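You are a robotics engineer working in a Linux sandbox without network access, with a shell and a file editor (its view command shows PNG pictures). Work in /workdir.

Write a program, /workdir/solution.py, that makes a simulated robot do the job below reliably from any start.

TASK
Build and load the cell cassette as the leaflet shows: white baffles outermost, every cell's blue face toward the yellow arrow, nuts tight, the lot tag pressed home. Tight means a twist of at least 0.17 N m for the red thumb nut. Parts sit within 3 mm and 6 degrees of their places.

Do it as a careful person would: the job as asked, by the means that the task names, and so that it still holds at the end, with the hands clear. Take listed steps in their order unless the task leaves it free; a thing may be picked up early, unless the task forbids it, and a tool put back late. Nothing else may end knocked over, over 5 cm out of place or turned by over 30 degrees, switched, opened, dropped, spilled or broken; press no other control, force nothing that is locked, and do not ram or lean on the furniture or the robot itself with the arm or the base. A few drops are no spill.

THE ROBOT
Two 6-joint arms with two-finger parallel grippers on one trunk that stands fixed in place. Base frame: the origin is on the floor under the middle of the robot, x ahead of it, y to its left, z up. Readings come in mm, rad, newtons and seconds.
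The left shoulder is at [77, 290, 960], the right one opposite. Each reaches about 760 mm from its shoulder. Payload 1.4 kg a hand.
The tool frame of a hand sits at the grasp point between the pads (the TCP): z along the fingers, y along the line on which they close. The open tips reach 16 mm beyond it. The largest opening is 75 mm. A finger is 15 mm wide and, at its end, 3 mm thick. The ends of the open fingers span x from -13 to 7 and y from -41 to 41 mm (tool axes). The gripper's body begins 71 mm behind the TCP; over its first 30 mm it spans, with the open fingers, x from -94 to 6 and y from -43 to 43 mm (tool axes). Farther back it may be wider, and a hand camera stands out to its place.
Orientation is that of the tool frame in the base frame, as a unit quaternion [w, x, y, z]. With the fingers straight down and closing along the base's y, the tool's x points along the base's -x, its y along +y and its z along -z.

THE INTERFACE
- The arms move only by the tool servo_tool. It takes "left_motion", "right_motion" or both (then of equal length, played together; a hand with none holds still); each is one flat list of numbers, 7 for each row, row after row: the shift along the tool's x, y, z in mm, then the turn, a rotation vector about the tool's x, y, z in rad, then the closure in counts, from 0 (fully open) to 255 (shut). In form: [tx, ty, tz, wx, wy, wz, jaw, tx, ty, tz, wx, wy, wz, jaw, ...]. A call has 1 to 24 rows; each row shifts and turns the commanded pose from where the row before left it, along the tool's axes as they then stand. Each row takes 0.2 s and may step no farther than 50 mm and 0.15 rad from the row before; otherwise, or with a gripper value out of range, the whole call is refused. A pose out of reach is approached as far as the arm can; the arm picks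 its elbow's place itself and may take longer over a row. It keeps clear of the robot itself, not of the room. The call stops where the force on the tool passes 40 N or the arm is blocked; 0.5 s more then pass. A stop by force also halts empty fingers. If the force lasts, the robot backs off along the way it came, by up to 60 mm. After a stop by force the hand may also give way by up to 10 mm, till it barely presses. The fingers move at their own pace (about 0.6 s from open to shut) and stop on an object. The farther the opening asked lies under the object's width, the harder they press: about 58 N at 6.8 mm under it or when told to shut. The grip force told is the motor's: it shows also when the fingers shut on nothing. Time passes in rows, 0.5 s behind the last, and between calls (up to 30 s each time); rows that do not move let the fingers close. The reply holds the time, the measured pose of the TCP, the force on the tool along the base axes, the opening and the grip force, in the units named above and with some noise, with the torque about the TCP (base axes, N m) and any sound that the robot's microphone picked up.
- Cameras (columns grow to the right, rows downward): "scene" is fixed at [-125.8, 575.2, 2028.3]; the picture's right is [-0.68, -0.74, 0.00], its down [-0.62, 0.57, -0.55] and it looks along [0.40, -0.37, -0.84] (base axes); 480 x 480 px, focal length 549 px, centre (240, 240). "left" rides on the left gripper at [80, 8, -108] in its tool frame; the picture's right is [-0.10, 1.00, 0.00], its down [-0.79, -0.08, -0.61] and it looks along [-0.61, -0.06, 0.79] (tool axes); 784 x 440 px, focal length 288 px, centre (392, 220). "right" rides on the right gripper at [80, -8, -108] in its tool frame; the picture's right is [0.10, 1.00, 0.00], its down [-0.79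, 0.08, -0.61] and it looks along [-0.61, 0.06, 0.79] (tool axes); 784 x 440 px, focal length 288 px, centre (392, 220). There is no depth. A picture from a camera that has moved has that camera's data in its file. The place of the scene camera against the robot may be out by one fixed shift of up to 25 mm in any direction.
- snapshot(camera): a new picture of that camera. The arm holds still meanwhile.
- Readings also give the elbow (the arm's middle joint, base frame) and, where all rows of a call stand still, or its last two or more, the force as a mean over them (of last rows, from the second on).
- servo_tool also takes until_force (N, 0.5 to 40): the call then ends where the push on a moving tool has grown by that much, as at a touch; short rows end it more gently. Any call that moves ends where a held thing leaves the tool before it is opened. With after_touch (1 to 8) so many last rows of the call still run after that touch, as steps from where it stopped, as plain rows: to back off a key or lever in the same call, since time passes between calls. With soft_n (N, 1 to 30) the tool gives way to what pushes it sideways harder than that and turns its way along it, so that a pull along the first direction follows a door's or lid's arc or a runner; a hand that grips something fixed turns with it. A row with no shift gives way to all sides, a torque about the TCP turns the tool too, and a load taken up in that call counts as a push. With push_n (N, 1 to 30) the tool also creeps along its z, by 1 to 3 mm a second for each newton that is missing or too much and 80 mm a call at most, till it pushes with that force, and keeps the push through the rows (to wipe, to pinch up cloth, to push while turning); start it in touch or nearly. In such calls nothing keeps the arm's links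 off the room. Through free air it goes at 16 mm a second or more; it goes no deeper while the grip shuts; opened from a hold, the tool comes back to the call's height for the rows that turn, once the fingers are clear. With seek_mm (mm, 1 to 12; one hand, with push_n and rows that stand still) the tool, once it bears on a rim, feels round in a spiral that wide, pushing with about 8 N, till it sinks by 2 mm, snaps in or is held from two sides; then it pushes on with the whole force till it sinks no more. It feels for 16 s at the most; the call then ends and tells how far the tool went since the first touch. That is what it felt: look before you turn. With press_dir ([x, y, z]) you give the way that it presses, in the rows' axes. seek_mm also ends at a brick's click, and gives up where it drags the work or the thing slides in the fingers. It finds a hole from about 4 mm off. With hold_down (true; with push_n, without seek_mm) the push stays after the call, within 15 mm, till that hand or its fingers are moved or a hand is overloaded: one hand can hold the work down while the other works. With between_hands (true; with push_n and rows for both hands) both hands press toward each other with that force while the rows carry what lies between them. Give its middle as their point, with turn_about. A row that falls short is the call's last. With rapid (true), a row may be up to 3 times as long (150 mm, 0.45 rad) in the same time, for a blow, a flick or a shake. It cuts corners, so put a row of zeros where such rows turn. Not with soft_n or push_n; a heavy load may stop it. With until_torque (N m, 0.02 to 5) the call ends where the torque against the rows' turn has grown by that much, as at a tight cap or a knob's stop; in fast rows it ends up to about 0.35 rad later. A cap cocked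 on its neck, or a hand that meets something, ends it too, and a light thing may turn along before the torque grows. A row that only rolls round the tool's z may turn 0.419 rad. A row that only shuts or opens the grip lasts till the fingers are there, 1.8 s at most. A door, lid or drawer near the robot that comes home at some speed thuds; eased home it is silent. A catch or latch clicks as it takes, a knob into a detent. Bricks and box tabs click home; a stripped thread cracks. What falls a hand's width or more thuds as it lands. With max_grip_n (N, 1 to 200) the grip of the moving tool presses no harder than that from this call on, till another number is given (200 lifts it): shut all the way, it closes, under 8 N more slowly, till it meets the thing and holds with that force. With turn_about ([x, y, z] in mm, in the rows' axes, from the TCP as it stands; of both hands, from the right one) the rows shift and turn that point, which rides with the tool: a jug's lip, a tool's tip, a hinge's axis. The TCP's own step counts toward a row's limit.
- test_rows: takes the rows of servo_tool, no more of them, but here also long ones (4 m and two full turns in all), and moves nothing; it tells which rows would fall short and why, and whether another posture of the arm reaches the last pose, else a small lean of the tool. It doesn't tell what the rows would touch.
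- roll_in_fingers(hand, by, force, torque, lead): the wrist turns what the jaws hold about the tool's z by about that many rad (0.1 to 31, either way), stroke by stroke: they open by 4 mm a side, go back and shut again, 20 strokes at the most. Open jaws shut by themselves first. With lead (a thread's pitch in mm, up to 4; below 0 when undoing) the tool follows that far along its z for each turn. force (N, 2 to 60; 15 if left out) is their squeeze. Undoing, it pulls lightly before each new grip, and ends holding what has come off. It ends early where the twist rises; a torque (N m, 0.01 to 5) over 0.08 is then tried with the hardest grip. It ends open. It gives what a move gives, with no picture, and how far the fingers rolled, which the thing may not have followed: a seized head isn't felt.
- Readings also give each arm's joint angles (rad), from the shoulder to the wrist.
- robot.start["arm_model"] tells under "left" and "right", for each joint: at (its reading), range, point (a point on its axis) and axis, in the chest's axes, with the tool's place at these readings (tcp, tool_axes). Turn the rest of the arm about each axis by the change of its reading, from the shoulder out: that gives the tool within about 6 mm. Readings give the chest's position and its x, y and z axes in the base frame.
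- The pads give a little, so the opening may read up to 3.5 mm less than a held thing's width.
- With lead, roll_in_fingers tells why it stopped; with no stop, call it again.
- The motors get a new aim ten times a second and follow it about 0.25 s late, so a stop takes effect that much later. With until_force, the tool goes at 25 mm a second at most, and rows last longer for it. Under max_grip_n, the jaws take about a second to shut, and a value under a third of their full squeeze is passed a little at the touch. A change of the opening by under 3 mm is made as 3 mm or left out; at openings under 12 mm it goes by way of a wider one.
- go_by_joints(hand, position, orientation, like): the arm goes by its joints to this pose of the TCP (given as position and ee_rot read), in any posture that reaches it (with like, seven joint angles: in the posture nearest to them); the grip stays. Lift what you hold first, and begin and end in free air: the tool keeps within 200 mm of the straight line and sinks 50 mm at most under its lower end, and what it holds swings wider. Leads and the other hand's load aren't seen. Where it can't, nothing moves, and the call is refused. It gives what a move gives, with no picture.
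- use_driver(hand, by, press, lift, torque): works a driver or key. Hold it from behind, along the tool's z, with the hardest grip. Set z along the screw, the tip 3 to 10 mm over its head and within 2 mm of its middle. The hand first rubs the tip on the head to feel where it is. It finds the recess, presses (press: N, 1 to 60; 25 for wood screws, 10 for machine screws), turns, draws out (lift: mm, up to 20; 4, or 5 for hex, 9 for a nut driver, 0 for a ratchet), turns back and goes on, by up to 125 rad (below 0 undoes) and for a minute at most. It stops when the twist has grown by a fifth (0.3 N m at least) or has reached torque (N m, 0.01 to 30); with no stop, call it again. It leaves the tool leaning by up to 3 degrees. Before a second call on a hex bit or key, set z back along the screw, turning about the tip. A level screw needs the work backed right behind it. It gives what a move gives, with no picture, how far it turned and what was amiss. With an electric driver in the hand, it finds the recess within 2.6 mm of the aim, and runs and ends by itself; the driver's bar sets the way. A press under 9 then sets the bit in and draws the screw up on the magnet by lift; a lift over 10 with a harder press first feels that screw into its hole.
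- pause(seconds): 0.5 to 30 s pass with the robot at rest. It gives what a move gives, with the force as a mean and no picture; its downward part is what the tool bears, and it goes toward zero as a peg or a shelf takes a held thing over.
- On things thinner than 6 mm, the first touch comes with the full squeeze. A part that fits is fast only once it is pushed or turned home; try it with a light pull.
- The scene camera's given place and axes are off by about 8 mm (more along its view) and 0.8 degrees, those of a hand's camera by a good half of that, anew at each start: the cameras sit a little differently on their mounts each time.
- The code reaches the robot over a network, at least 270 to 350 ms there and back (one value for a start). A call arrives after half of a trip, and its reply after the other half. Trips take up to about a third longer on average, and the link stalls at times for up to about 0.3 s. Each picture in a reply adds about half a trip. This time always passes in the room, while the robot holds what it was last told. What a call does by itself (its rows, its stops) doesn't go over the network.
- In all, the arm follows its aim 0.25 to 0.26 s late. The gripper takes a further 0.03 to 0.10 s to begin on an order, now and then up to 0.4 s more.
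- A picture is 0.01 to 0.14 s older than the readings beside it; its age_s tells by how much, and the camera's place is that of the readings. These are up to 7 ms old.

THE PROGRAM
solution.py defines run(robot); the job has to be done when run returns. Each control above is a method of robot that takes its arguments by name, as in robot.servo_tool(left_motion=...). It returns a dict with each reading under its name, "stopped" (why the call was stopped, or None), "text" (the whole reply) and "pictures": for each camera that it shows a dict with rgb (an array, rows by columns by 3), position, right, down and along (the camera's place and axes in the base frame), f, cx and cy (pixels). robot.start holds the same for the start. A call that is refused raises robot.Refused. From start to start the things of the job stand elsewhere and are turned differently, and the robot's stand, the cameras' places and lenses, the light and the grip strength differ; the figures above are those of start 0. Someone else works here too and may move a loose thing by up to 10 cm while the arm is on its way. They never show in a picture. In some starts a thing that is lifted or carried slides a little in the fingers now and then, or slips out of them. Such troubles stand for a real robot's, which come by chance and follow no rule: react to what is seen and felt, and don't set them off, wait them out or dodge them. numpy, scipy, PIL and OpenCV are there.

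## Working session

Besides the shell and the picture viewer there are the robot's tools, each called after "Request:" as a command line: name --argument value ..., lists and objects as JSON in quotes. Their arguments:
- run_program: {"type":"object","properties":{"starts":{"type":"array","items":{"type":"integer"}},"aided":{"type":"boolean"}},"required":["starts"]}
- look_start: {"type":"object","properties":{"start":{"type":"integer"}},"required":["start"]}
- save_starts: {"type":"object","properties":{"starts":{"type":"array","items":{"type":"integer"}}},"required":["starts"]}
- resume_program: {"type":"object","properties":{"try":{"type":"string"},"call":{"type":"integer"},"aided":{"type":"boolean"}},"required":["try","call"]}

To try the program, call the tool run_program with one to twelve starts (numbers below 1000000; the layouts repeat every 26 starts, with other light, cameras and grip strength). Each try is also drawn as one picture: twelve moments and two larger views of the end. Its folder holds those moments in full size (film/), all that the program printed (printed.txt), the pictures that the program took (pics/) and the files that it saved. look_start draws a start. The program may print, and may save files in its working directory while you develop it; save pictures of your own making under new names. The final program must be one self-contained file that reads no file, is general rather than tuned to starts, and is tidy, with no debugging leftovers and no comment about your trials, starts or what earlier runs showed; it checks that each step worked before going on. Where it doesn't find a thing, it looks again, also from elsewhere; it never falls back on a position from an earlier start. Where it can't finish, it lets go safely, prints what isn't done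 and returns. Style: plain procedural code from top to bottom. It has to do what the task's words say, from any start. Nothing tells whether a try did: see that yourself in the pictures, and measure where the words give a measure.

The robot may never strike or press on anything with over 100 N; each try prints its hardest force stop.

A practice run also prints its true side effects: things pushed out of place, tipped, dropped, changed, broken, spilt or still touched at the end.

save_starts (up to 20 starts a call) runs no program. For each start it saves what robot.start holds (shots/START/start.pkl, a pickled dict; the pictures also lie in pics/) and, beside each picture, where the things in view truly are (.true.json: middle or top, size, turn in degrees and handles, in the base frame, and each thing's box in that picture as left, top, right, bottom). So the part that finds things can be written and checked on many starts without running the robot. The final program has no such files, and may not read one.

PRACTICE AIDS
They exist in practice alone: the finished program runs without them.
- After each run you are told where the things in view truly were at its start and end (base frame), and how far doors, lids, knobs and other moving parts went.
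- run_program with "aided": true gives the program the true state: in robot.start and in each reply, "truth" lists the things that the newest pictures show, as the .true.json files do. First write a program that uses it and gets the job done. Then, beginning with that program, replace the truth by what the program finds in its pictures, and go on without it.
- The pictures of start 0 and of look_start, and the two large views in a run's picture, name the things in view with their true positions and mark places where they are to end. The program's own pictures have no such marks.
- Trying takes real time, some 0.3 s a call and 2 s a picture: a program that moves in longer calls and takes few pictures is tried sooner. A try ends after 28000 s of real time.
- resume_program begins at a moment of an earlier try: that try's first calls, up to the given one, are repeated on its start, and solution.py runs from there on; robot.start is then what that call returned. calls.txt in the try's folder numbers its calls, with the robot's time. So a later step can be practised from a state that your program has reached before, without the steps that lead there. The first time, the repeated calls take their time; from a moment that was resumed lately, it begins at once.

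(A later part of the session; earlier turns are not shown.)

```bash
cd /workdir && cat src/40_vision.py src/45_find.py
```

```text
# ---------------------------------------------------------------- pictures

def camera_pose(hand, picture):
    u, _, v = np.linalg.svd(np.array([picture["right"], picture["down"], picture["along"]]).T)
    return frame(u @ v, picture["position"] - listed_shift[hand])


def distances(mask):
    return cv2.distanceTransform((~mask).astype(np.uint8), cv2.DIST_L2, 3).clip(0, 1000)


def learn_table_colour(view):
    """The bare table has the commonest of the bright colours in the work area."""
    spots = np.array(list(itertools.product(range(340, 640, 8), range(-480, 480, 8), [TABLE])))
    uv = project(view, carry(inverse(world(view["hand"] + " eye")), spots)).astype(int)
    uv = uv[in_picture(view, uv)]
    pixels = view["image"][uv[:, 1], uv[:, 0]]
    pixels = pixels[pixels[:, 1:].min(1) > 0.6 * np.percentile(pixels[:, 1:].min(1), 95)]
    table_colour[view["hand"]] = np.median(pixels[pixels[:, 2] >= pixels[:, 0]], 0)


def colour_masks(view):
    """Sorts the pixels by their colour against that of the table, in the order of COLOURS."""
    c = np.log((view["image"] + 8) / (table_colour[view["hand"]] + 8))
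    light, warm, green = c.mean(2), c[..., 0] - c[..., 2], c[..., 1] - (c[..., 0] + c[..., 2]) / 2
    bare = (abs(warm) < 0.12) & (abs(green) < 0.07) & (light > -0.6)
    nearby = [cv2.blur(cv2.blur(layer.astype(np.float32), (81, 81)), (81, 81)) for layer in (light * bare, bare)]
    light = light - nearby[0] / (nearby[1] + 0.01)
    neutral = (warm > 0.1) & (warm < 0.75) & (abs(green) < 0.2)
    return [(light < -0.75) | (neutral & (light < -0.08)), neutral & (light > -0.08), (green > 0.2) & (warm < 0.1),
            (warm > 0.65) & (green < -0.17), (warm > 0.9) & (green > 0.2),
            (light < -0.4) & (warm < 0.05) & (green < -0.05), bare, neutral]


def make_view(hand, picture, width):
    """Takes in a picture: the distance of each pixel to edges of eight directions and to each colour."""
    image = cv2.GaussianBlur(picture["rgb"].astype(np.float32), (0, 0), 0.7)
    view = {"hand": hand, "image": image, "width": width, "f": picture["f"], "anchored": False,
            "centre": np.array([picture["cx"], picture["cy"]]) - 0.5,
            "joints": backward(hand, camera_pose(hand, picture) @ inverse(listed_mount[hand]))}
    stand_at(view)
    if hand not in table_colour:
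        learn_table_colour(view)
    view["floor"] = 0.35 * float(table_colour[hand].mean())
    scale = (1 / (cv2.blur(image.mean(2), (5, 5)) + view["floor"]))[..., None] / 4
    gx, gy = cv2.Sobel(image, cv2.CV_32F, 1, 0) * scale, cv2.Sobel(image, cv2.CV_32F, 0, 1) * scale
    view["faint"] = max(0.03, 3 * float(np.median(np.sqrt((gx ** 2 + gy ** 2).sum(2)))))
    edges = cv2.Canny((gx * 4000).astype(np.int16), (gy * 4000).astype(np.int16),
                      2400 * view["faint"], 4000 * view["faint"], L2gradient=True) > 0
    angle = np.arctan2(2 * (gx * gy).sum(2), (gx ** 2 - gy ** 2).sum(2))[edges]
    maps = []
    for k in range(8):
        alike = edges.copy()
        alike[edges] = abs(wrap(angle - k * math.pi / 4)) < 0.75
        maps.append(distances(alike))
    view["maps"] = np.array(maps + [distances(mask) for mask in colour_masks(view)])
    return view


def stand_at(view):
    """Puts the arm where it took the picture. Its unmodelled error fades as the posture changes."""
    hand = view["hand"]
    kept = math.exp(-norm(view["joints"] - seen_from.get(hand, 9)) / 0.6)
    part = place_in_state[hand]
    state["cov"][part, :] *= kept
    state["cov"][:, part] *= kept
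    local[hand] = twist(untwist(local[hand]) * kept)
    loosen(hand, ARM_MISFIT * math.sqrt(1.02 - kept ** 2))
    seen_from[hand] = view["joints"]
    set_joints(hand, view["joints"])
    set_opening(hand, view["width"])


def project(view, points):
    return points[..., :2] / np.maximum(points[..., 2:], 5) * view["f"] + view["centre"]


def tangents(points, along):
    t = along[..., :2] * points[..., 2:] - points[..., :2] * along[..., 2:]
    return t / (norm(t)[..., None] + 1e-9)


def in_picture(view, uv, border=4):
    height, width = view["image"].shape[:2]
    return (uv[..., 0] > border) & (uv[..., 0] < width - border - 1) & (uv[..., 1] > border) \
        & (uv[..., 1] < height - border - 1)


def behind(body, points, eye, margin):
    """Which points a model hides from the eye, all in the model's frame."""
    hidden = np.zeros(len(points), bool)
    with np.errstate(divide="ignore", invalid="ignore"):
        ends = (np.array([body["low"] - 2, body["high"] + 2])[:, None] - points) / (eye - points)
        near = np.flatnonzero(np.maximum(ends.min(0).max(1), 0) < np.minimum(ends.max(0).min(1), 1))
        points = points[near]
        for planes in body["planes"] if len(near) else ():
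            rate = planes[:, :3] @ (eye - points).T
            t = (margin - planes[:, 3:] - planes[:, :3] @ points.T) / rate
            hidden[near] |= np.where(rate < 0, t, 0).max(0).clip(0) < np.where(rate >= 0, t, 1).min(0).clip(None, 1)
    return hidden


def unhidden(name, points, eye, blockers):
    """The indices of those points of a thing that none of the blockers hides from the point eye."""
    k, pose = np.arange(len(points)), world(name)
    for other in blockers:
        if len(k):
            back = inverse(world(other))
            k = k[~behind(shape[other], carry(back @ pose, points[k]), carry(back, eye), -0.05 if other == name else 0.7)]
    return k


def exposed(name, eye, blockers, view=None):
    """The edge samples of a thing that show from the point eye, and the colour probes beside them."""
    m, pose = shape[name], world(name)
    rays = carry(inverse(pose), eye) - m["at"]
    facing = (m["normals"] * rays[:, None]).sum(2) / norm(rays)[:, None]
    k = np.flatnonzero(np.where(m["smooth"], facing.prod(1) < 0, facing.max(1) > 0))
    if view:
        points = carry(inverse(world(view["hand"] + " eye")) @ pose, m["at"][k])
        k = k[(points[:, 2] > 15) & in_picture(view, project(view, points))]
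    k = k[unhidden(name, m["at"][k], eye, blockers)]
    painted = (m["paint"][k] >= 0) & (facing[k] > 0.33)
    probes = m["probes"][k][painted]
    shown = unhidden(name, probes, eye, blockers)
    return {"at": m["at"][k], "along": m["along"][k], "probes": probes[shown], "paint": m["paint"][k][painted][shown]}


def visible(view, name):
    return exposed(name, world(view["hand"] + " eye")[:3, 3], shape, view)


def closeness(view, sample, rots, ats, blur, ignored=None):
    """For many poses in the camera's frame: how near the samples fall to fitting edges and colours."""
    rots = rots.transpose(0, 2, 1).astype(np.float32)
    points = sample["at"].astype(np.float32) @ rots + ats[:, None].astype(np.float32)
    t = tangents(points, sample["along"].astype(np.float32) @ rots)
    direction = np.round(np.arctan2(t[..., 0], -t[..., 1]) * 8 / math.pi).astype(int) % 8
    probes = sample["probes"].astype(np.float32) @ rots + ats[:, None].astype(np.float32)
    scores = []
    for where, layer in ((points, direction), (probes, 8 + sample["paint"])):
        if where.shape[1]:
            uv = project(view, where).round().astype(int)
            usable = in_picture(view, uv, 0)
            u, v = uv[..., 0] * usable, uv[..., 1] * usable
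            if ignored is not None:
                usable &= ~ignored[v, u]
            scores.append(np.where(usable, 1 / (1 + (view["maps"][layer, v, u] / blur) ** 2), 0.3).mean(1))
    return np.mean(scores, 0)


def thinned(sample, count):
    edge = rng.permutation(len(sample["at"]))[:count]
    probe = rng.permutation(len(sample["paint"]))[:count // 2]
    return {key: values[edge if key in ("at", "along") else probe] for key, values in sample.items()}


def gathered(pose, samples):
    """The samples of several things in one frame."""
    parts = []
    for name, s in samples.items():
        m = inverse(pose) @ world(name)
        parts.append((carry(m, s["at"]), s["along"] @ m[:3, :3].T, carry(m, s["probes"]), s["paint"]))
    return dict(zip(("at", "along", "probes", "paint"), map(np.concatenate, zip(*parts))))


def search(view, sample, seen, cov):
    """The twist within the uncertainty cov that lays the samples best onto the picture."""
    values, vectors = np.linalg.eigh(cov)
    root = vectors * np.sqrt(values.clip(0))
    sample = thinned(sample, 240)
    start = project(view, carry(seen, sample["at"]))
    reach = math.sqrt(sum(np.median(norm(project(view, carry(seen @ twist(c), sample["at"])) - start)) ** 2
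                          for c in root.T))
    count = int(min(1200, 100 + 50 * reach))
    best, size = np.zeros((1, 6)), 1.2
    while size * reach > 0.7:
        draws = np.r_[best, best[rng.integers(len(best), size=count)] + size * rng.normal(size=(count, 6))]
        steps = draws @ root.T
        score = closeness(view, sample, seen[:3, :3] @ Rotation.from_rotvec(steps[:, 3:]).as_matrix(),
                          carry(seen, steps[:, :3]), max(1.5, 0.3 * size * reach)) - 0.003 * (draws ** 2).sum(1)
        best = draws[np.argsort(-score)[:count // 16]]
        size *= 0.65
    return root @ best[0]


def edge_offsets(view, uv, t, reach):
    """Looks across each projected edge for the nearest good step in the picture: offset, strength and contrast.

    Blur moves a step toward its darker side by about a pixel times the contrast; that is taken off.
    """
    n = np.c_[-t[:, 1], t[:, 0]]
    s = np.arange(-2 * reach - 1.5, 2 * reach + 1.6, 0.5)
    strip = 0
    for aside in (-1.2, 0, 1.2):
        at = ((uv + aside * t)[:, None] + s[:, None] * n[:, None]).astype(np.float32)
        strip = strip + cv2.remap(view["image"], at, None, cv2.INTER_LINEAR, borderMode=cv2.BORDER_REPLICATE) / 3
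    rise = norm(strip[:, 4:] - strip[:, :-4])
    strength = rise[:, 1:-1] / (strip[:, 3:-3].mean(2) + view["floor"]) / view["faint"]
    peak = (rise[:, 1:-1] > rise[:, :-2]) & (rise[:, 1:-1] >= rise[:, 2:]) & (strength > 0.8)
    merit = peak * np.sqrt(strength) * np.exp(-0.5 * (s[3:-3] / reach) ** 2)
    i, j = np.arange(len(uv)), merit.argmax(1)
    a, b, c = rise[i, j], rise[i, j + 1], rise[i, j + 2]
    before, after = strip[i, j].mean(1), strip[i, j + 6].mean(1)
    contrast = (before - after) / (before + after + 10)
    return s[j + 3] + 0.25 * (a - c) / np.minimum(a - 2 * b + c, -1e-6) - contrast, strength[i, j] * peak[i, j], contrast


def evidence(view, sample, seen, reach):
    """What the edges say about a thing's pose: information matrix, pull, and how well they agree.

    The edges of the worst of the three directions count for half of that, so that a shift along a
    long thing shows. Blur lets a thing look a little larger or smaller, so its size tells its
    distance only roughly.
    """
    points, along = carry(seen, sample["at"]), sample["along"] @ seen[:3, :3].T
    uv, t = project(view, points), tangents(points, along)
    length = norm(project(view, points + along) - uv)
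    offset, strength, contrast = edge_offsets(view, uv, t, reach)
    n = np.c_[-t[:, 1], t[:, 0]]
    pull = np.c_[n, -(n * points[:, :2]).sum(1) / points[:, 2]] * view["f"] / points[:, 2:] @ seen[:3, :3]
    jac = np.c_[pull, np.cross(sample["at"], pull)]
    weight = np.minimum(length / 12, 1) * np.minimum(strength / 3, 1) / (1 + (offset / (0.6 * reach)) ** 2) ** 2 / 0.3
    met, axis = length * ((strength > 0) & (abs(offset) < 1.1)), abs(sample["along"]).argmax(1)
    agree = (met.sum() / length.sum() + ((np.bincount(axis, met) + 13) / (np.bincount(axis, length) + 15)).min()) / 2
    swell = (n * (uv - uv.mean(0))).sum(1) / (norm(uv - uv.mean(0)).mean() + 1)
    jac = np.c_[jac, 0.25 * swell, 0.4 * contrast]
    info, pull = jac.T @ (jac * weight[:, None]), jac.T @ (weight * offset)
    gain = info[:6, 6:] @ np.linalg.inv(info[6:, 6:] + np.eye(2))
    return info[:6, :6] - gain @ info[6:, :6], pull[:6] - gain @ pull[6:], agree, length.sum()


def fit(view, names):
    """Fits things that move together, the first leading, and updates the state.

    Returns for each: the share of its edges that are met, that of its colours, and its edges' length.
    """
    hand = view["hand"]
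    eye = hand + " eye"
    result = {name: (0.0, 0.0, 0.0) for name in names}
    sample = gathered(world(names[0]), {name: visible(view, name) for name in names})
    if len(sample["at"]) < 8:
        return result
    cov = state["cov"]
    a = sensitivity(names[0], eye, arm_jacobians())
    doubt = a @ cov @ a.T + np.diag(spread(0.05, 0.01) ** 2)
    moved = cov @ a.T @ np.linalg.solve(doubt, search(view, sample, inverse(world(eye)) @ world(names[0]), doubt))
    nudge(moved)
    for i, reach in enumerate((3.0, 2.2, 1.6, 1.2, 1.2)):
        if i in (0, 3):
            samples = {name: s for name in names for s in [visible(view, name)] if len(s["at"]) > 3}
            arms = arm_jacobians()
            slopes = {name: sensitivity(name, eye, arms) for name in samples}
        info, pull = np.zeros_like(cov), np.zeros(len(cov))
        for name, s in samples.items():
            seen = inverse(world(eye)) @ world(name)
            h, g, agree, length = evidence(view, s, seen, reach)
            info += slopes[name].T @ h @ slopes[name]
            pull += slopes[name].T @ g
            uv = project(view, carry(seen, s["probes"])).round().astype(int)
            k = in_picture(view, uv, 0)
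            shaded = np.where(s["paint"][k] == COLOURS.index("white"), COLOURS.index("grey"), s["paint"][k])
            coloured = (view["maps"][8 + shaded, uv[k, 1], uv[k, 0]] < 1.2).mean() if k.sum() > 3 else agree
            result[name] = (agree, coloured, length)
        used = np.flatnonzero(info.any(0))
        info = info[np.ix_(used, used)]
        gain = cov[:, used] @ np.linalg.inv(np.eye(len(used)) + info @ cov[np.ix_(used, used)])
        step = gain @ (pull[used] + info @ moved[used]) - moved
        nudge(step)
        moved += step
    cov = cov - gain @ info @ cov[used]
    state["cov"] = (cov + cov.T) / 2
    return result


# ---------------------------------------------------------------- finding things on the table

LYING = {"tag": shift(z=8.5) @ turn(Y, math.pi / 2) @ shift(z=-7)}
PLATES = [f"cell {k}" for k in range(1, 8)] + ["baffle 1", "baffle 2"]
CONTENTS = {"rack": {name: shift(PITCH * (k - 4), 0, 8) for k, name in enumerate(PLATES)},
            "stand": {"end plate 1": shift(-27, 0, 8), "end plate 2": shift(27, 0, 8)}}
THINGS = ["base", "rack", "stand", "comb 1", "comb 2", "bar", "nut 1", "nut 2", "tag", "block"]
IN_SLOT = spread((0.3, 1.5, 0.2), (0.1, 0.7, 0.3))
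IN_GRIP = spread((1.0, 0.15, 1.0), (0.4, 1.0, 0.4))


def rating(result):
    """The agreement of edges and colours over several things, and the length of their edges in pixels."""
    edges, colours, length = np.array(list(result.values())).T
    return (0.6 * edges + 0.4 * colours) @ length / (length.sum() + 1e-6), length.sum()


def unsettle(view, name, doubt):
    """Allows for a thing having moved in the ways that are open to it, and the camera until it is anchored."""
    if parent[name] is None:
        loosen_on_table(name, 3 * doubt, 1.5 * doubt)
        loosen(view["hand"], spread(2, 0.4) * min(doubt, 3) * (not view["anchored"]))
    elif parent[name] in HANDS:
        loosen(name, IN_GRIP * 2 * doubt, world(parent[name]))
    else:
        loosen(name, spread(1.2, 1.0) * doubt)


def confirm(view, name):
    """Fits a thing with what it holds, looking farther off while the fit is poor, and keeps a good result.

    A farther fit must be clearly better. Returns whether the thing is there, or None if too little of it shows.
    """
    start, needed, best = remember(), 0.0, None
    for doubt in (0, 1, 4):
        unsettle(view, name, doubt)
        quality, length = rating(fit(view, with_contents(name)))
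        note("  fit", name, doubt, quality, length) if length else 0
        if quality > 0.68 + 0.02 * doubt and length > 25 and length * (quality - 0.5) > needed:
            needed, best = length * (quality - 0.47) + 6, remember()
        restore(start)
        if length <= 25 and not doubt:
            return None
        if best and quality > 0.85:
            break
    restore(best or start)
    view["anchored"] |= bool(best) and parent[name] is None and length > 200
    return bool(best)


def taken_pixels(view, but):
    """The part of the picture that known things and the hands take up."""
    mask = np.zeros(view["image"].shape[:2], np.uint8)
    for name in set(shape) - set(but):
        for solid in shape[name]["solids"]:
            points = carry(inverse(world(view["hand"] + " eye")) @ world(name), solid)
            if points[:, 2].min() > 5:
                cv2.fillConvexPoly(mask, cv2.convexHull(project(view, points).round().astype(np.int32)), 1)
    return cv2.dilate(mask, np.ones((3, 3))) > 0


def table_points(view, uv, height):
    """Where the rays through these pixels meet the level planes at these heights."""
    camera = world(view["hand"] + " eye")
    rays = np.c_[(uv - view["centre"]) / view["f"], np.ones(len(uv))] @ camera[:3, :3].T
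    return camera[:3, 3] + rays * ((height - camera[2, 3]) / np.minimum(rays[:, 2], -1e-3))[:, None]


def likely_places(view, sample, taken):
    """The few places (x, y, yaw) on the table at which the samples best explain the free pixels."""
    back = inverse(world(view["hand"] + " eye"))
    places = []
    for colour in np.unique(sample["paint"]):
        pixels = np.argwhere((view["maps"][8 + colour] == 0) & ~taken)[:, ::-1]
        probes = sample["probes"][sample["paint"] == colour]
        probes = probes[rng.integers(len(probes), size=len(pixels))]
        at = table_points(view, pixels, TABLE + probes[:, 2])
        k = np.flatnonzero((at[:, 0] > 150) & (at[:, 0] < 800) & (abs(at[:, 1]) < 750))
        if len(k) > 5:
            k, yaw = rng.choice(k, 3000), rng.uniform(-math.pi, math.pi, 3000)
            off = (probes[k, 0] + 1j * probes[k, 1]) * np.exp(1j * yaw)
            places.append(np.c_[at[k, 0] - off.real, at[k, 1] - off.imag, yaw])
    if not places:
        return []
    places, sample = np.concatenate(places), thinned(sample, 160)
    radius = norm(sample["at"][:, :2]).max()
    size = max(0.06 * radius, 2.5)
    for count in (40, 24, 12, 8, 5):
        rots = back[:3, :3] @ Rotation.from_rotvec(np.outer(places[:, 2], UP)).as_matrix()
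        ats = carry(back, np.c_[places[:, :2], np.full(len(places), TABLE)])
        score, best = closeness(view, sample, rots, ats, max(1.5, 0.6 * size), taken), []
        while len(best) < count and score.max() > 0:
            best.append(places[score.argmax()])
            apart = norm(places[:, :2] - best[-1][:2]) + radius * abs(wrap(places[:, 2] - best[-1][2]))
            score[apart < 6 + 0.08 * radius] = 0
        places = np.repeat(best, 60, 0)
        places[np.arange(len(places)) % 60 > 0] += rng.normal(size=(59 * len(best), 3)) * (size, size, size / radius)
        size *= 0.65
    return best + [place + (0, 0, math.pi) for place in best[:2]]


def stands_free(view, name):
    """The share of bare table among the free pixels just round a thing."""
    outline = taken_pixels(view, set(shape) - set(family(name))).astype(np.uint8)
    ring = (cv2.dilate(outline, np.ones((9, 9))) > cv2.dilate(outline, np.ones((5, 5)))) & ~taken_pixels(view, ())
    return (view["maps"][8 + COLOURS.index("table")][ring] < 1.2).mean() if ring.any() else 0.0


def find(view, name, within=np.inf):
    """Searches the picture for a thing on the table, with what it holds, this far from where it was."""
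    known, memory, holder = name in shape, remember(), parent.get(name)
    if not known:
        add(name, None, np.eye(4))
        for part, pose in CONTENTS.get(name, {}).items():
            add(part, name, pose, IN_SLOT)
    names, before = with_contents(name), world(name)[:2, 3]
    rest = LYING.get(kind(name), np.eye(4))
    put(name, None, rest)
    sample = gathered(np.eye(4), {n: exposed(n, (0, 0, 1e6), names) for n in names})
    whole = norm(sample["along"]).sum()
    fresh, best, arms = remember(), (0.0, None), arm_jacobians()
    for x, y, yaw in likely_places(view, sample, taken_pixels(view, names)):
        if norm(before - (x, y)) > within:
            continue
        restore(fresh)
        put(name, None, on_table(x, y, yaw) @ rest)
        tie(name, view["hand"] + " eye", arms)
        loosen_on_table(name, 4, 250 / norm(sample["at"][:, :2]).max())
        quality, length = rating(fit(view, names))
        share = length / whole * norm(world(name)[:3, 3] - world(view["hand"] + " eye")[:3, 3]) / view["f"]
        free = stands_free(view, name)
        note("find", name, x, y, yaw / DEG, quality, share, free)
        if quality > 0.8 and share > 0.45 and free > 0.65 and quality + 0.3 * free > best[0]:
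            best = quality + 0.3 * free, remember()
    if best[1]:
        restore(best[1])
    elif known:
        parent[name] = holder
        restore(memory)
    else:
        restore(fresh)
        for n in names:
            del shape[n]
    return bool(best[1])


def with_contents(name):
    return [name] + [n for n in family(name) if n != name]


def take_in(view):
    """Sets the camera by the known things in its picture, the clearest first. Returns what was confirmed."""
    roots = [name for name in shape if parent[name] is None]
    eye = world(view["hand"] + " eye")[:3, 3]
    roots.sort(key=lambda name: -len(visible(view, name)["at"]) / norm(world(name)[:3, 3] - eye))
    return {name: confirm(view, name) for name in roots}


def white_feet(view):
    """Where something white that is no part seems to stand on the table, as the leaflet does."""
    white = (view["maps"][8 + COLOURS.index("white")] == 0) & ~taken_pixels(view, ())
    white = cv2.morphologyEx(white.astype(np.uint8), cv2.MORPH_OPEN, np.ones((5, 5))) > 0
    feet = table_points(view, np.argwhere(white & (view["maps"][8 + COLOURS.index("table")] < 4))[:, ::-1], TABLE)
    return feet[(feet[:, 0] > 560) & (feet[:, 0] < 900) & (abs(feet[:, 1]) < 450), :2]


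def count_blue(view):
    """For both faces of the plate in each slot of the rack: how many spots look blue, and how many show."""
    tally, camera = np.zeros((9, 2, 2)), world(view["hand"] + " eye")
    eye = carry(inverse(world("rack")), camera[:3, 3])
    for slot, (face, k) in itertools.product(range(9), enumerate((-1, 1))):
        spots = np.array(list(itertools.product([PITCH * (slot - 4) + 4.5 * k], range(-54, 55, 9), range(30, 67, 4))))
        if (eye - spots[0])[0] * k > 0.2 * norm(eye - spots[0]):
            spots = spots[unhidden("rack", spots, camera[:3, 3], shape)]
            uv = project(view, carry(inverse(camera) @ world("rack"), spots)).round().astype(int)
            u, v = uv[in_picture(view, uv)].T
            tally[slot, face] = (view["maps"][8 + COLOURS.index("blue"), v, u] < 1.2).sum(), len(u)
    return tally


def sort_plates(tally):
    """The seven plates with a blue face are the cells. Returns whether the colours were clear."""
    blue = tally[..., 0] / (tally[..., 1] + 5)
    order = np.argsort(-blue.max(1))
    note("blue", blue.T.ravel())
    for name, slot in zip(PLATES, order):
        put(name, "rack", shift(PITCH * (slot - 4), 0, 8) @ turn(Z, math.pi * blue[slot].argmax()), IN_SLOT)
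    return blue[order[6]].max() > 2 * blue[order[7]].max() + 0.1
```

```bash
cd /workdir && cat src/50_motion.py src/55_survey.py
```

```text
# ---------------------------------------------------------------- moving the arms

PLAY = np.array([5.5, 13, 6, 6, 8, 6]) / 1000
DROOP_LIMIT = np.array([30, 50, 80, 60, 40, 40]) / 1000
STIFFNESS = np.array([80, 80, 80, 10, 10, 10]) * 1000.0
aim, meant, taut, droop, closure, opening, held = {}, {}, {}, {}, {}, {}, {}
heard = []


def read_pose(reply, hand):
    w, x, y, z = reply[hand + "_ee_rot"]
    return frame(Rotation.from_quat([x, y, z, w]).as_matrix(), reply[hand + "_position"])


def read(reply):
    state["reply"] = reply
    heard.extend(line for line in reply["text"].splitlines() if line.startswith("heard"))
    for hand in HANDS:
        set_joints(hand, backward(hand, read_pose(reply, hand)))
        opening[hand] = reply[hand + "_grip_width"]
        set_opening(hand, opening[hand])


def lose_aim(hand):
    """Takes the commanded pose to be where the hand is, as after a stop."""
    aim[hand], meant[hand] = forward(hand, joints[hand]), joints[hand]
    taut[hand], droop[hand] = np.zeros(6), np.zeros(6)


def stride(a, b):
    """The length of a step between two poses, a turn counting as an arc of 300 mm radius."""
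    step = untwist(inverse(a) @ b)
    return max(norm(step[:3]), 300 * norm(step[3:]))


def between(a, b, count):
    """Poses on the straight way from a to b, ending with b."""
    step = untwist(inverse(a) @ b)
    return [a @ twist(step * (k + 1) / count) for k in range(count)]


def send(robot, hand, poses, **options):
    """Plays commanded poses. Raises LookupError if the hand meets something or loses what it holds."""
    rows = []
    for goal in poses:
        for pose in between(aim[hand], goal, int(stride(aim[hand], goal) / 44) + 1):
            rows += untwist(inverse(aim[hand]) @ pose).tolist() + [closure[hand]]
            aim[hand] = pose
    for first in range(0, len(rows), 24 * 7):
        read(robot.servo_tool(**{hand + "_motion": rows[first:first + 24 * 7]}, **options))
        short = "out of reach" in state["reply"]["text"] and stride(aim[hand], forward(hand, joints[hand])) > 25
        if short or state["reply"]["stopped"]:
            lose_aim(hand)
            raise LookupError(state["reply"]["stopped"] or "out of reach")


def rest(robot, hand):
    send(robot, hand, [aim[hand]])


def densified(way, step=0.03):
    pieces = [np.linspace(a, b, int(abs(b - a).max() / step) + 2)[1:] for a, b in zip(way, way[1:])]
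    return np.concatenate([way[:1]] + pieces)


def led(hand, q):
    """The pose to command for these joints: each is led by its friction play, the way it moves."""
    moves = (q - meant[hand]) * taut[hand] > 0
    moves |= abs(q - meant[hand]) > 0.002
    taut[hand], meant[hand] = np.where(moves, np.sign(q - meant[hand]), taut[hand]), np.where(moves, q, meant[hand])
    return forward(hand, meant[hand] + taut[hand] * PLAY + droop[hand])


def follow(robot, hand, path, pace=26.0):
    """Moves a hand along a joint path, easing in and out, at most pace mm a row."""
    way = densified(np.array([meant[hand], *path]))
    tools = [forward(hand, q) for q in way]
    steps = [stride(a, b) for a, b in zip(tools, tools[1:])]
    length = np.cumsum(np.r_[0, np.maximum(steps, 200 * abs(np.diff(way, axis=0)).max(1)) + 1e-9])
    progress = np.cumsum([0.4] + [1] * math.ceil(length[-1] / pace) + [0.4])
    rows = [np.interp(progress / progress[-1] * length[-1], length, column) for column in way.T]
    send(robot, hand, [led(hand, q) for q in np.transpose(rows)])


def straight(hand, start, end):
    """The joint path that takes the TCP along a straight line between two true poses."""
    return [joints_for(hand, pose) for pose in between(start, end, int(stride(start, end) / 10) + 1)]


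def slide(robot, hand, pose, pace=10.0):
    follow(robot, hand, straight(hand, true_tool(hand, meant[hand]) @ local[hand], pose), pace)


def learn_droop(hand, share=1.0):
    """What the joints miss in free air is made up for in the next move. Returns what is too large for that."""
    miss = untwist(inverse(forward(hand, joints[hand])) @ forward(hand, meant[hand]))
    miss[3:] -= miss[3:].clip(-0.002, 0.002) / 2
    wanted = droop[hand] + share * (backward(hand, forward(hand, joints[hand]) @ twist(miss)) - joints[hand])
    droop[hand] = wanted.clip(-DROOP_LIMIT, DROOP_LIMIT)
    return wanted - droop[hand]


def arrive(robot, hand, pose, within=0.5, tries=4):
    """Comes to a pose from a short run-up above it, so that friction acts on each joint as before.

    This is repeated until the readings say that the TCP is there.
    """
    end = joints_for(hand, pose)
    run_up = end - joints_for(hand, shift(z=8) @ pose)
    run_up = np.where(run_up < 0, -1, 1) * abs(run_up).clip(0.012, 0.04)
    for _ in range(tries):
        back = [led(hand, q) for q in np.linspace(meant[hand], end - run_up, 3)[1:]]
        send(robot, hand, back + [led(hand, end - run_up * k) for k in (1, 0.7, 0.4, 0.15, 0, 0)])
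        learn_droop(hand, 0.6)
        miss = untwist(inverse(world(hand)) @ pose)
        note("arrive", hand, miss * (1, 1, 1, 1e3, 1e3, 1e3))
        if norm(miss[:3]) < within and norm(miss[3:]) < within / 150 + 0.003:
            return


def wind_up(hand, force, torque):
    """By how much the soft joints must be led for the TCP to exert this force and torque (N mm)."""
    tool = true_tool(hand, joints[hand])
    slopes = [untwist(inverse(tool) @ true_tool(hand, joints[hand] + e)) / 1e-4 for e in np.eye(6) * 1e-4]
    return slopes @ (np.array([force, torque]) @ tool[:3, :3]).ravel() / STIFFNESS


def bear(robot, hand, force=(0, 0, 0), torque=(0, 0, 0)):
    """Lets the hand exert a force and torque where it stands; with neither, it goes slack.

    If much of the force is missing afterwards, the robot has let go of the command.
    """
    lead = wind_up(hand, force, torque)
    share = 0.36 / max(0.36, abs(lead).max())
    follow(robot, hand, [joints[hand] + share * lead], 10)
    rest(robot, hand)
    if norm(state["reply"][hand + "_ft_force"]) < share * norm(force) - 13:
        lose_aim(hand)
        raise LookupError("the arm gave way")


def counts(width):
    return float(np.clip(255 * (1 - width / 75), 0, 255))


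def set_jaws(robot, hand, width, **options):
    closure[hand] = counts(width)
    send(robot, hand, [aim[hand]] * 2, **options)


# ---------------------------------------------------------------- keeping clear

CHEST = np.array([[(-200, -490, 775), (175, 490, 865)], [(-20, 225, 850), (140, 375, 1060)],
                  [(-20, -375, 850), (140, -225, 1060)]], float)


def obstacle(pose, boxes):
    return inverse(pose), boxes, boxes.min((0, 1)) - 25, boxes.max((0, 1)) + 25


def obstacles(hand, ignored=()):
    """All that a hand must not run into: the things, the robot's chest and the leaflet."""
    room = [obstacle(world(name), shape[name]["boxes"]) for name in shape
            if hand not in lineage(name) and name not in ignored]
    return room + state["leaflet"] + [obstacle(np.eye(4), CHEST)]


def hand_points(hand, width, parts):
    """Points on these parts of a hand at this opening, in the tool's frame."""
    set_opening(hand, width)
    points = [carry(inverse(world(hand)) @ world(name), shape[name]["skin"]) for name in parts]
    set_opening(hand, opening[hand])
    return np.concatenate(points)


def gap(points, room):
    """The least distance of the points from the table and the obstacles, up to 25 mm."""
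    least = min(25.0, points[:, 2].min() - TABLE)
    mean = (points.min(0) + points.max(0)) / 2
    radius = norm(points.max(0) - mean)
    for back, boxes, low, high in room:
        centre = carry(back, mean)
        if norm(centre - centre.clip(low, high)) < radius:
            near = carry(back, points)
            near = near[((near > low) & (near < high)).all(1), None]
            if len(near):
                least = min(least, norm(near - near.clip(boxes[:, 0], boxes[:, 1])).min())
    return least


def route(hand, end):
    """The shortest of some arched joint paths that keeps clear of the room, else the clearest."""
    start, room = joints[hand], obstacles(hand)
    points = hand_points(hand, opening[hand], family(hand))
    ends = [true_tool(hand, q) for q in (start, end)]
    gaps = [gap(carry(pose, points), room) for pose in ends]
    best = -np.inf, None
    for rise, fold in ((0, 0), (0.08, 0), (0.16, 0), (0.1, 0.4), (0.27, 0), (0.22, 0.4), (0.4, 0.2), (0.3, 0.8)):
        arch = np.array([0, -rise - fold * 0.55, fold, rise - fold * 0.45, 0, 0])
        way = [(q + arch).clip(np.minimum(LOWEST, q), np.maximum(HIGHEST, q)) for q in (start, end)] + [end]
        spare = 0.0
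        for q in densified(np.array([start] + way), 0.05):
            pose = true_tool(hand, q)
            needed = min([18.0] + [g - 2 + 0.2 * norm(pose[:3, 3] - e[:3, 3]) for g, e in zip(gaps, ends)])
            spare = min(spare, gap(carry(pose, points), room) - needed)
            if spare <= best[0]:
                break
        if spare > best[0]:
            best = spare, way
        if spare == 0:
            break
    if best[0] < 0:
        note("tight route", hand, best[0])
    return best[1]


def elbow_room(hand, q):
    """How far, seen from above, an arm at these joints stays from the other arm."""
    lines = []
    for arm, at in ((hand, q), (OTHER[hand], joints[OTHER[hand]])):
        wrist, *ends = carry(forward(arm, at), [(-44, 0, -166), (0, 0, 0), (70, 0, -110)])[:, :2]
        lines.append(np.r_[np.linspace((60, 300 * SIDE[arm]), wrist, 10), ends])
    return norm(lines[0][:, None] - lines[1]).min()


def mirrored(hand, x, y, z, azimuth, lean):
    return tool_at(x, y * SIDE[hand], z, azimuth * SIDE[hand] * DEG, lean * DEG)


def park(robot, hand):
    """Takes a hand out to its own side, unless it is there."""
    pose = mirrored(hand, 330, 460, 970, 0, 5)
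    if stride(world(hand), pose) > 60:
        follow(robot, hand, route(hand, joints_for(hand, pose)))


def needs_room(hand, end):
    """Whether the other arm is in the way of a move to these joints."""
    return min(elbow_room(hand, q) for q in np.linspace(joints[hand], end, 8)) < 170


def travel(robot, hand, pose):
    """Takes a hand to a pose in free air; the other hand makes way. A large miss there is put down to the aim."""
    end = joints_for(hand, pose)
    if not leeway(end) > -0.06:
        raise LookupError("out of reach")
    if needs_room(hand, end):
        park(robot, OTHER[hand])
    follow(robot, hand, route(hand, end))
    aim[hand] = forward(hand, backward(hand, aim[hand]) - learn_droop(hand))


# ---------------------------------------------------------------- looking round

LOOKOUTS = [(270, 90, 980, -10, 5), (450, 180, 980, -5, 25), (300, 340, 990, 0, 5), (400, 480, 980, -10, 20)]


def picture(robot, hand):
    """A picture of a hand's camera, taken again if the arm was still moving, with the hand and its opening."""
    for _ in range(3):
        shot = robot.snapshot(camera=hand)["pictures"][hand]
        if stride(camera_pose(hand, shot) @ inverse(listed_mount[hand]), forward(hand, joints[hand])) < 3:
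            break
        note("RETAKE", stride(camera_pose(hand, shot) @ inverse(listed_mount[hand]), forward(hand, joints[hand])))
        rest(robot, hand)
    return hand, shot, opening[hand]


def near_lookout(hand, lookout, scatter):
    poses = [mirrored(hand, *lookout + d * scatter) for d in rng.uniform(-1, 1, (20, 5)) * (30, 70, 15, 25, 8)]
    return next((pose for pose in poses if leeway(joints_for(hand, pose)) > 0), mirrored(hand, *lookout))


def wake(robot):
    """Sets up both arms and finds each camera's mount from the fingers in its first picture."""
    for hand in HANDS:
        tool, first = read_pose(robot.start, hand), robot.start["pictures"][hand]
        listed_shift[hand] = first["position"] - carry(tool, (80, 8 * SIDE[hand], -108))
        listed_mount[hand] = inverse(tool) @ camera_pose(hand, first)
        add_hand(hand)
    read(robot.start)
    for hand in HANDS:
        lose_aim(hand)
        closure[hand] = 0.0
        fit(make_view(hand, robot.start["pictures"][hand], opening[hand]), [hand + " finger a", hand + " finger b"])


def find_missing(view):
    take_in(view)
    for name in THINGS:
        if name not in shape and (name == "base" or "base" in shape):
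            find(view, name)


def place_leaflet(feet):
    """The leaflet as obstacles: it leans back from the longest straight row of its feet."""
    strips = [feet[abs(feet[:, 1] - y) < 10] for y in range(-440, 441, 20)]
    row = np.array([np.median(strip, 0) @ (1, 1j) for strip in strips if len(strip) > 12])
    rows = [row[abs(((row - a) * abs(b - a) / (b - a)).imag) < 5] for a, b in itertools.combinations(row, 2)]
    if not rows:
        return []
    a, *_, b = max(rows, key=len)
    return [obstacle(on_table(a.real, a.imag, np.angle(b - a) - math.pi / 2) @ turn(Y, 0.2),
                     np.array([[(-3, -20, 0), (120, abs(b - a) + 20, 400)]]))]


def review(shots):
    """Fits the pictures once more, now that the errors of the arms are roughly known."""
    recentre()
    feet, tally = [np.zeros((0, 2))], np.zeros((9, 2, 2))
    for shot in shots:
        view = make_view(*shot)
        if any(take_in(view).values()):
            feet.append(white_feet(view))
            tally += count_blue(view)
        trace(view, "review")
    read(state["reply"])
    state["leaflet"] = place_leaflet(np.concatenate(feet))
    return sort_plates(tally)


def footprint(name, pose, margin=0.0):
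    """The four corners of the patch of table that a thing covers, with all it holds, at one or many poses."""
    back = LYING.get(kind(name), np.eye(4)) @ inverse(world(name))
    points = np.concatenate([carry(back @ world(part), box(*np.ravel([shape[part]["low"], shape[part]["high"]], "F")))
                             for part in family(name)])
    (x0, y0, _), (x1, y1, _) = points.min(0) - margin, points.max(0) + margin
    corners = np.array([(x0, y0, 0, 1), (x1, y0, 0, 1), (x1, y1, 0, 1), (x0, y1, 0, 1)])
    return np.swapaxes(pose @ inverse(LYING.get(kind(name), np.eye(4))) @ corners.T, -1, -2)[..., :2]


def survey(robot):
    """Looks over the table with both hands, and again from other places while something is missing.

    The patch that the things span, and a hand's width at its sides, is noted as safe table.
    """
    shots = []
    for attempt, hand in itertools.product(range(4), HANDS):
        park(robot, OTHER[hand])
        set_jaws(robot, hand, 0)
        for lookout in LOOKOUTS:
            travel(robot, hand, near_lookout(hand, lookout, attempt > 0))
            shots.append(picture(robot, hand))
            find_missing(make_view(*shots[-1]))
            if len(shots) >= 2 * len(LOOKOUTS) and all(name in shape for name in THINGS) and review(shots):
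                corners = np.concatenate([footprint(name, world(name)) for name in THINGS])
                state["table"], state["rack"] = (corners.min(0) - (0, 80), corners.max(0) + (0, 80)), world("rack")
                return
    raise RuntimeError("not found: " + (", ".join(name for name in THINGS if name not in shape) or "seven blue faces"))
```

```bash
cd /workdir && cat src/60_plan.py
```

```text
# ---------------------------------------------------------------- choosing grasps and places

TIP = np.array([(8.2, 0, 12.7), (-3, 0, 14.9), (-16.8, 0, -0.5)])
LEANS = (-30, -20, -10, 0, 10, 20, 30, 38, 45, 50)
ABOVE = shift(z=22)
SMALL = ["comb 1", "comb 2", "bar", "nut 1", "nut 2", "tag"]
STEPS = [["tag"], ["end plate 1", "end plate 2"], ["comb 1", "comb 2"], PLATES[7:], PLATES[:7], ["bar"], ["nut 1", "nut 2"]]
CASSETTE = np.array([[(-124, -84, 0), (124, 84, 77)], [(-128, -13, 0), (128, 13, 101)]], float)
mounted, home, done, spoilt = {}, {}, set(), []


def grasp(x, y, floor, azimuth, lean):
    """The tool pose, in a thing's frame, whose pads are over (x, y) and reach down to the height floor."""
    tool = tool_at(0, 0, 0, azimuth * DEG, lean * DEG)
    return shift(*(x, y) - carry(tool, (0, 0, 8))[:2], floor - carry(tool, TIP)[:, 2].min()) @ tool


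def grasps(spots, floor, azimuths, leans=LEANS):
    return [(grasp(x, y, floor, azimuth, lean), math.hypot(x, y) / 40 + (lean / 30) ** 2)
            for (x, y), azimuth, lean in itertools.product(spots, azimuths, leans)]


def tag_grasps():
    """Grasps of the lying tag's head that leave its stem free; the steep ones let the hand stand it up."""
    found = []
    for azimuth, lean in itertools.product((0, 180), (-35, -33, -20, 0, 20, 35, 44, 47, 50)):
        tool = grasp(0, 0, 3, azimuth, lean)
        found.append((inverse(LYING["tag"]) @ shift(-7 - carry(tool, TIP)[:, 0].min()) @ tool, (lean / 30) ** 2))
    return found


def handling(width, lift, choices, entry=0.0, depth=0.0, tips=((0, 0, 0),), slack=(1.1, 1.1)):
    """How a kind of thing is handled.

    It is so wide in the grip and comes free after that lift. At the height entry over its seat its
    tips meet their openings, which they may miss by the slack along its x and y; it sinks freely
    to the height depth.
    """
    poses, costs = map(np.array, zip(*choices))
    return {"width": width, "jaws": width + 14, "lift": lift, "grasps": poses, "costs": costs, "entry": entry,
            "depth": depth, "tips": np.array(tips, float), "slack": np.array(slack)}


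ALONG_PLATE, AT_STUDS = [(0, y) for y in range(-45, 46, 15)], [(-STUD, 0, 0), (STUD, 0, 0)]
PLATE_HANDLING = handling(3, 28, grasps(ALONG_PLATE, 49, (90, -90)), 58, 0, [(0, -64, 0), (0, 64, 0)], (2.0, 1.1))
HANDLING = {
    "cell": PLATE_HANDLING,
    "baffle": PLATE_HANDLING,
    "end plate": handling(12, 22, grasps(ALONG_PLATE, 47, (90, -90)), 91),
    "comb": handling(18, 22, grasps([(x, 0) for x in range(-77, 78, 22)], 3, (0, 180)), 22, 0, AT_STUDS, (1.2, 1.6)),
    "bar": handling(22, 22, grasps([(x, 0) for x in range(-80, 81, 20)], 2.5, (0, 180)), 25, 0, AT_STUDS),
    "nut": handling(25, 22, grasps([(0, 0)], 3, range(0, 360, 15)), 15, 5.8),
    "tag": handling(16.6, 22, tag_grasps(), 10, 7.5, [(0, 0, -10)], (0.8, 0.8)),
}
MAKESHIFT = {"tag": [handling(24, 22, [(inverse(LYING["tag"]) @ pose, cost)
                                         for pose, cost in grasps([(-5, 0)], 2.6, (90, -90))])]}
TAG_PRESS = handling(16.6, 0, [(pose, abs(math.acos(-pose[2, 2]) - 0.2) * 8)
                               for pose, _ in grasps([(0, 0)], 5, range(0, 360, 15), (0, 11, 20, 28, 36))])


def seats(name):
    """The places on the base that are still open to a part, each with the turns that it may take there."""
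    ends = {"tag": [shift(*TAG_HOLE, 16)], "bar": [shift(z=76)],
            "end plate": [shift(k * STUD, 0, 10) for k in (-1, 1)],
            "nut": [shift(k * STUD, 0, 86) for k in (-1, 1)],
            "comb": [turn(Z, a) @ shift(0, -66.5, 54) for a in (0, math.pi)],
            "baffle": [shift(k * PITCH, 0, 10) for k in (-4, 4)],
            "cell": [shift(k * PITCH, 0, 10) for k in range(-3, 4)]}[kind(name)]
    turns = {"tag": 24, "nut": 12, "comb": 1, "cell": 1}.get(kind(name), 2)
    taken = [mounted[other][:3, 3] for other in done if kind(other) == kind(name)]
    return np.array([[pose @ turn(Z, 2 * math.pi * k / turns) for k in range(turns)] for pose in ends
                     if all(norm(pose[:3, 3] - at) > 10 for at in taken)])


def ease(hand, tools, rise=0.0):
    """The leeway of the joints at many tool poses, and this far above them."""
    return np.min([leeway(joints_for(hand, shift(z=z) @ tools)) for z in {0, rise}], 0)


def first_in_reach(hand, tools):
    return next((tool for tool in tools if ease(hand, tool) > 0), tools[-1])


def stand_off(hand, tool):
    """The pose from which a hand comes to a grasp: above it, and as far back as the arm allows."""
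    return first_in_reach(hand, [ABOVE @ tool @ shift(z=-back) for back in (30, 20, 10, 0)])


def strain(spare):
    return 0.25 / (0.04 + np.clip(spare, 0, 0.4))


def room_for(hand, *ignored):
    """The obstacles that stay when the other hand has made way."""
    return obstacles(hand, family(OTHER[hand]) + list(ignored))


def has_room(hand, tool, width, room):
    """Whether the hand keeps clear of everything on its way down to this pose."""
    fingers = hand_points(hand, width, [hand + part for part in (" finger a", " finger b", " heel a", " heel b")])
    others = hand_points(hand, width, [hand + " carriage", hand + " body", hand + " camera"])
    return all(gap(carry(pose, fingers), room) > 1.8 and gap(carry(pose, others), room) > 7
               for pose in (tool, shift(z=11) @ tool, ABOVE @ tool @ shift(z=-30)))


def lift(name, how):
    """How far a thing must rise to come free."""
    return how["entry"] + 6 if parent[name] == "base" else how["lift"]


def open_grasps(name, how, built=False):
    """For each hand and each grasp of a thing where it is: the joints' leeway, or -1 if it is not open.

    With built, the hand must also keep clear of the finished cassette.
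    """
    tools = world(name) @ how["grasps"]
    spare = {hand: np.full(len(tools), -1.0) for hand in HANDS}
    if parent[name] in HANDS:
        off = np.array([stride(tool, world(parent[name])) for tool in tools])
        spare[parent[name]][off <= min(off.min(), 80)] = 1
        return spare
    for hand in HANDS:
        room = room_for(hand) + [obstacle(world("base"), CASSETTE)] * built
        for k, s in enumerate(ease(hand, tools, lift(name, how))):
            if s > 0.02 and has_room(hand, tools[k], how["jaws"], room):
                spare[hand][k] = s
    return spare


def ways_to_take(name):
    return [HANDLING[kind(name)]] + MAKESHIFT.get(kind(name), [])


def graspable(name, built=False):
    return any((spare > 0).any() for how in ways_to_take(name) for spare in open_grasps(name, how, built).values())


@contextlib.contextmanager
def supposing(name, pose, gone=()):
    """For planning: lets a thing lie at this pose on the table for a while, and others be out of the way."""
    before = dict(parent), dict(local)
    parent[name], local[name] = None, pose
    local.update({other: shift(5000) for other in gone})
    try:
        yield
    finally:
        parent.update(before[0])
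        local.update(before[1])


def plan(name, how, start, goals, rise, along=None):
    """The best way to take a thing, by the grasps open at the start, to one of many poses from that far above.

    Another thing may move along with it. Tool poses at which something went wrong come last. Returns
    the cost, the hand, the grasp and the goal's index, or None.
    """
    options = []
    for hand in HANDS:
        usable = np.flatnonzero(start[hand] > 0.02)
        spare = np.minimum(start[hand][usable], ease(hand, goals[:, None] @ how["grasps"][usable], rise))
        cost = how["costs"][usable] + strain(spare)
        options += [(cost[i, j], hand, usable[j], i) for i, j in np.argwhere(spare > 0.02)]
    rooms = {hand: room_for(hand, *family(along or name)) for hand in HANDS}
    best = None
    for cost, hand, j, i in sorted(options)[:400]:
        hold = how["grasps"][j]
        if best and cost > best[0]:
            break
        cost += 2 * sum(stride(pose @ hold, tool) < 45 for tool in spoilt for pose in (world(name), goals[i]))
        if (not best or cost < best[0]) and has_room(hand, goals[i] @ hold, how["jaws"], rooms[hand]):
            best = cost, hand, hold, i
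    return best


def plan_mounting(name, start, places):
    how = HANDLING[kind(name)]
    return plan(name, how, start, world("base") @ shift(z=how["depth"]) @ places, how["entry"] + 6 - how["depth"])


def stroke_holds(hand, nut, lean):
    """Grasps all round a nut in clockwise order, five degrees apart, centred on the way from the shoulder."""
    facing = np.arctan2(nut[..., 1, 3] - 300 * SIDE[hand], nut[..., 0, 3] - 60) - np.arctan2(nut[..., 1, 0], nut[..., 0, 0])
    return level_poses(0, 0, facing[..., None] + np.arange(100, -101, -5) * DEG, 0) @ grasp(0, 0, 3, 0, lean)


def best_stroke(nut):
    """The hand and its grasps, in clockwise order, that turn a nut at this pose the farthest."""
    best = -np.inf, None, None
    for hand, lean in itertools.product(HANDS, (0, 10, 20, 30, 38)):
        holds, room = stroke_holds(hand, nut, lean), room_for(hand, "nut 1", "nut 2")
        free = np.array([spare > 0.06 and has_room(hand, nut @ hold, HANDLING["nut"]["jaws"], room)
                         for spare, hold in zip(ease(hand, nut @ holds, 15), holds)])
        for run in np.split(np.arange(len(free)), np.flatnonzero(~free)):
            run = run[free[run]]
            run = run[max(0, len(run) - 29) // 2:][:29]
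            if len(run) > 12 and len(run) - lean / 2 > best[0]:
                best = len(run) - lean / 2, hand, holds[run]
    return best[1:]


def viewpoints(point, distance):
    """Hands and free tool poses that point at a spot from about this far, the handiest first."""
    options = []
    for hand, azimuth, lean, extra in itertools.product(HANDS, range(-60, 61, 30), (0, 15, 30, 45), (0, 50, 100)):
        tool = tool_at(*point, azimuth * DEG, lean * DEG) @ shift(z=-distance - extra)
        spare = ease(hand, tool)
        if spare > 0.03:
            options.append((lean / 30 + extra / 25 + abs(azimuth) / 200 + 0.05 / spare, hand, tool))
    for _, hand, tool in sorted(options, key=lambda option: option[0]):
        if gap(carry(tool, hand_points(hand, opening[hand], family(hand))), room_for(hand)) > 20:
            yield hand, tool


def middle(name):
    return carry(world(name), (shape[name]["low"] + shape[name]["high"]) / 2)


def side_view(hand, name):
    """A free pose, best the present one, from which a hand's camera sees what the other hand works on from the side."""
    options = [world(hand)]
    for bearing, distance, z, aside, lean in itertools.product(
            (50, 70, 90, 110, 135), (110, 160, 220, 290), (120, 165, 210), (140, 180, 220), (10, 30, 50)):
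        a = SIDE[hand] * bearing * DEG
        options.append(tool_at(*middle(name)[:2] + distance * np.array([math.cos(a), math.sin(a)]), TABLE + z,
                               a + aside * DEG, lean * DEG))
    options = np.array(options)
    eyes = options @ local[hand + " eye"]
    sight = middle(name) - eyes[:, :3, 3]
    cost = norm(sight) / (0.3 + abs(sight @ world(OTHER[hand])[:3, 1]) / norm(sight))
    cost[0] *= 0.65
    room, before, points = obstacles(hand), joints[hand], hand_points(hand, opening[hand], family(hand))
    for k in np.argsort(cost):
        q = joints_for(hand, options[k])
        if norm(sight[k]) < 430 and leeway(q) > 0.05 and elbow_room(hand, q) > 190 and not needs_room(hand, q) \
                and gap(carry(options[k], points), room) > 20:
            set_joints(hand, q)
            edges = exposed(name, eyes[k, :3, 3], set(shape) - set(family(hand)))["at"]
            rays = carry(inverse(eyes[k]) @ world(name), edges[unhidden(name, edges, eyes[k, :3, 3], family(hand))])
            set_joints(hand, before)
            if (abs(rays[:, :2]) < rays[:, 2:] * (1.15, 0.65)).all(1).sum() > max(12, 0.8 * len(edges)):
                return options[k]
    return None


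def level_poses(x, y, yaw, z=TABLE):
    """Many poses that stand level."""
    x, y, yaw = np.broadcast_arrays(x, y, yaw)
    poses = np.zeros(x.shape + (4, 4)) + shift(z=z)
    poses[..., 0, 3], poses[..., 1, 3] = x, y
    poses[..., 0, 0] = poses[..., 1, 1] = np.cos(yaw)
    poses[..., 1, 0], poses[..., 0, 1] = np.sin(yaw), -np.sin(yaw)
    return poses


def apart(a, b):
    """The gap between rectangles given by their corners; below zero where they overlap."""
    a, b = np.broadcast_arrays(a, b)
    axes = np.concatenate([np.diff(a[..., :3, :], axis=-2), np.diff(b[..., :3, :], axis=-2)], -2)
    axes = np.swapaxes(axes / norm(axes)[..., None], -1, -2)
    a, b = a @ axes, b @ axes
    return np.maximum(a.min(-2) - b.max(-2), b.min(-2) - a.max(-2)).max(-1)


def lying_about(but):
    return [name for name in shape if parent[name] is None and name != but]


def on_safe_table(patches, margin=0.0):
    low, high = state["table"]
    return ((patches > low - margin) & (patches < high + margin)).all((-1, -2))


def free_spots(name, avoid=()):
    """Poses in which a thing could lie on the table clear of all others and of these patches, with that gap."""
    low, high = state["table"]
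    poses = level_poses(*rng.uniform((*low, -math.pi), (min(high[0], 600), high[1], math.pi), (30000, 3)).T)
    poses = poses @ LYING.get(kind(name), np.eye(4))
    poses = poses[on_safe_table(footprint(name, poses))]
    patches, clear = footprint(name, poses), np.full(len(poses), 50.0)
    for patch in [footprint(other, world(other)) for other in lying_about(name)] + list(avoid):
        clear = np.minimum(clear, apart(patches, patch))
    keep = np.flatnonzero(clear > 16)[:900]
    return poses[keep], clear[keep]


def plan_stopover(name, how, avoid=(), onward=True):
    """A way to a spot on the table, clear of these patches, from which a part can be taken anew to its seat.

    Without onward, it need only be graspable there. Returns the hand, the grasp and the spot, or None.
    """
    usual, places = HANDLING[kind(name)], seats(name).reshape(-1, 4, 4)
    start = open_grasps(name, how)
    spots, clear = free_spots(name, avoid)
    goals = world("base") @ shift(z=usual["depth"]) @ places[:, None] @ usual["grasps"]
    end = {hand: ease(hand, goals, usual["entry"] + 6 - usual["depth"]) for hand in HANDS}
    for hand in HANDS:
        room = room_for(hand, name)
        end[hand] = np.array([next((spare[i] for i in np.argsort(-spare) if spare[i] > 0.02
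                                    and has_room(hand, tools[i], usual["jaws"], room)), -1)
                              for spare, tools in zip(end[hand].T, goals.swapaxes(0, 1))])
    cost = 20 / clear
    for leg, grip_by, missing in ((start, how, np.inf), (end, usual, np.inf if onward else 12)):
        spare = np.array([np.minimum(leg[hand], ease(hand, spots[:, None] @ grip_by["grasps"], 22)) for hand in HANDS])
        cost = cost + np.where(spare > 0.03, grip_by["costs"] + strain(spare), missing).min((0, 2))
    for k in np.argsort(cost)[:min(30, np.isfinite(cost).sum())]:
        way = plan(name, how, start, spots[[k]], 22)
        if way:
            with supposing(name, spots[k]):
                again = open_grasps(name, usual, name != "tag")
                if plan_mounting(name, again, places) if onward else max(map(max, again.values())) > 0:
                    return way[1], way[2], spots[k]
    return None


def plan_press():
    return plan("tag", TAG_PRESS, open_grasps("tag", TAG_PRESS), world("tag")[None], 0)


def choose(names):
    """The part to mount next, with its hand, grasp and seat, so that the others keep good ways too."""
    places, ways = seats(names[0]), []
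    for name in names:
        start = open_grasps(name, HANDLING[kind(name)])
        ways.append([plan_mounting(name, start, turns) for turns in places])
    cost = np.array([[way[0] if way else 1000 for way in row] for row in ways])
    i, j = min(zip(*linear_sum_assignment(cost)), key=lambda pair: cost[pair])
    return ways[i][j] and (names[i], *ways[i][j][1:3], places[j][ways[i][j][3]])
```

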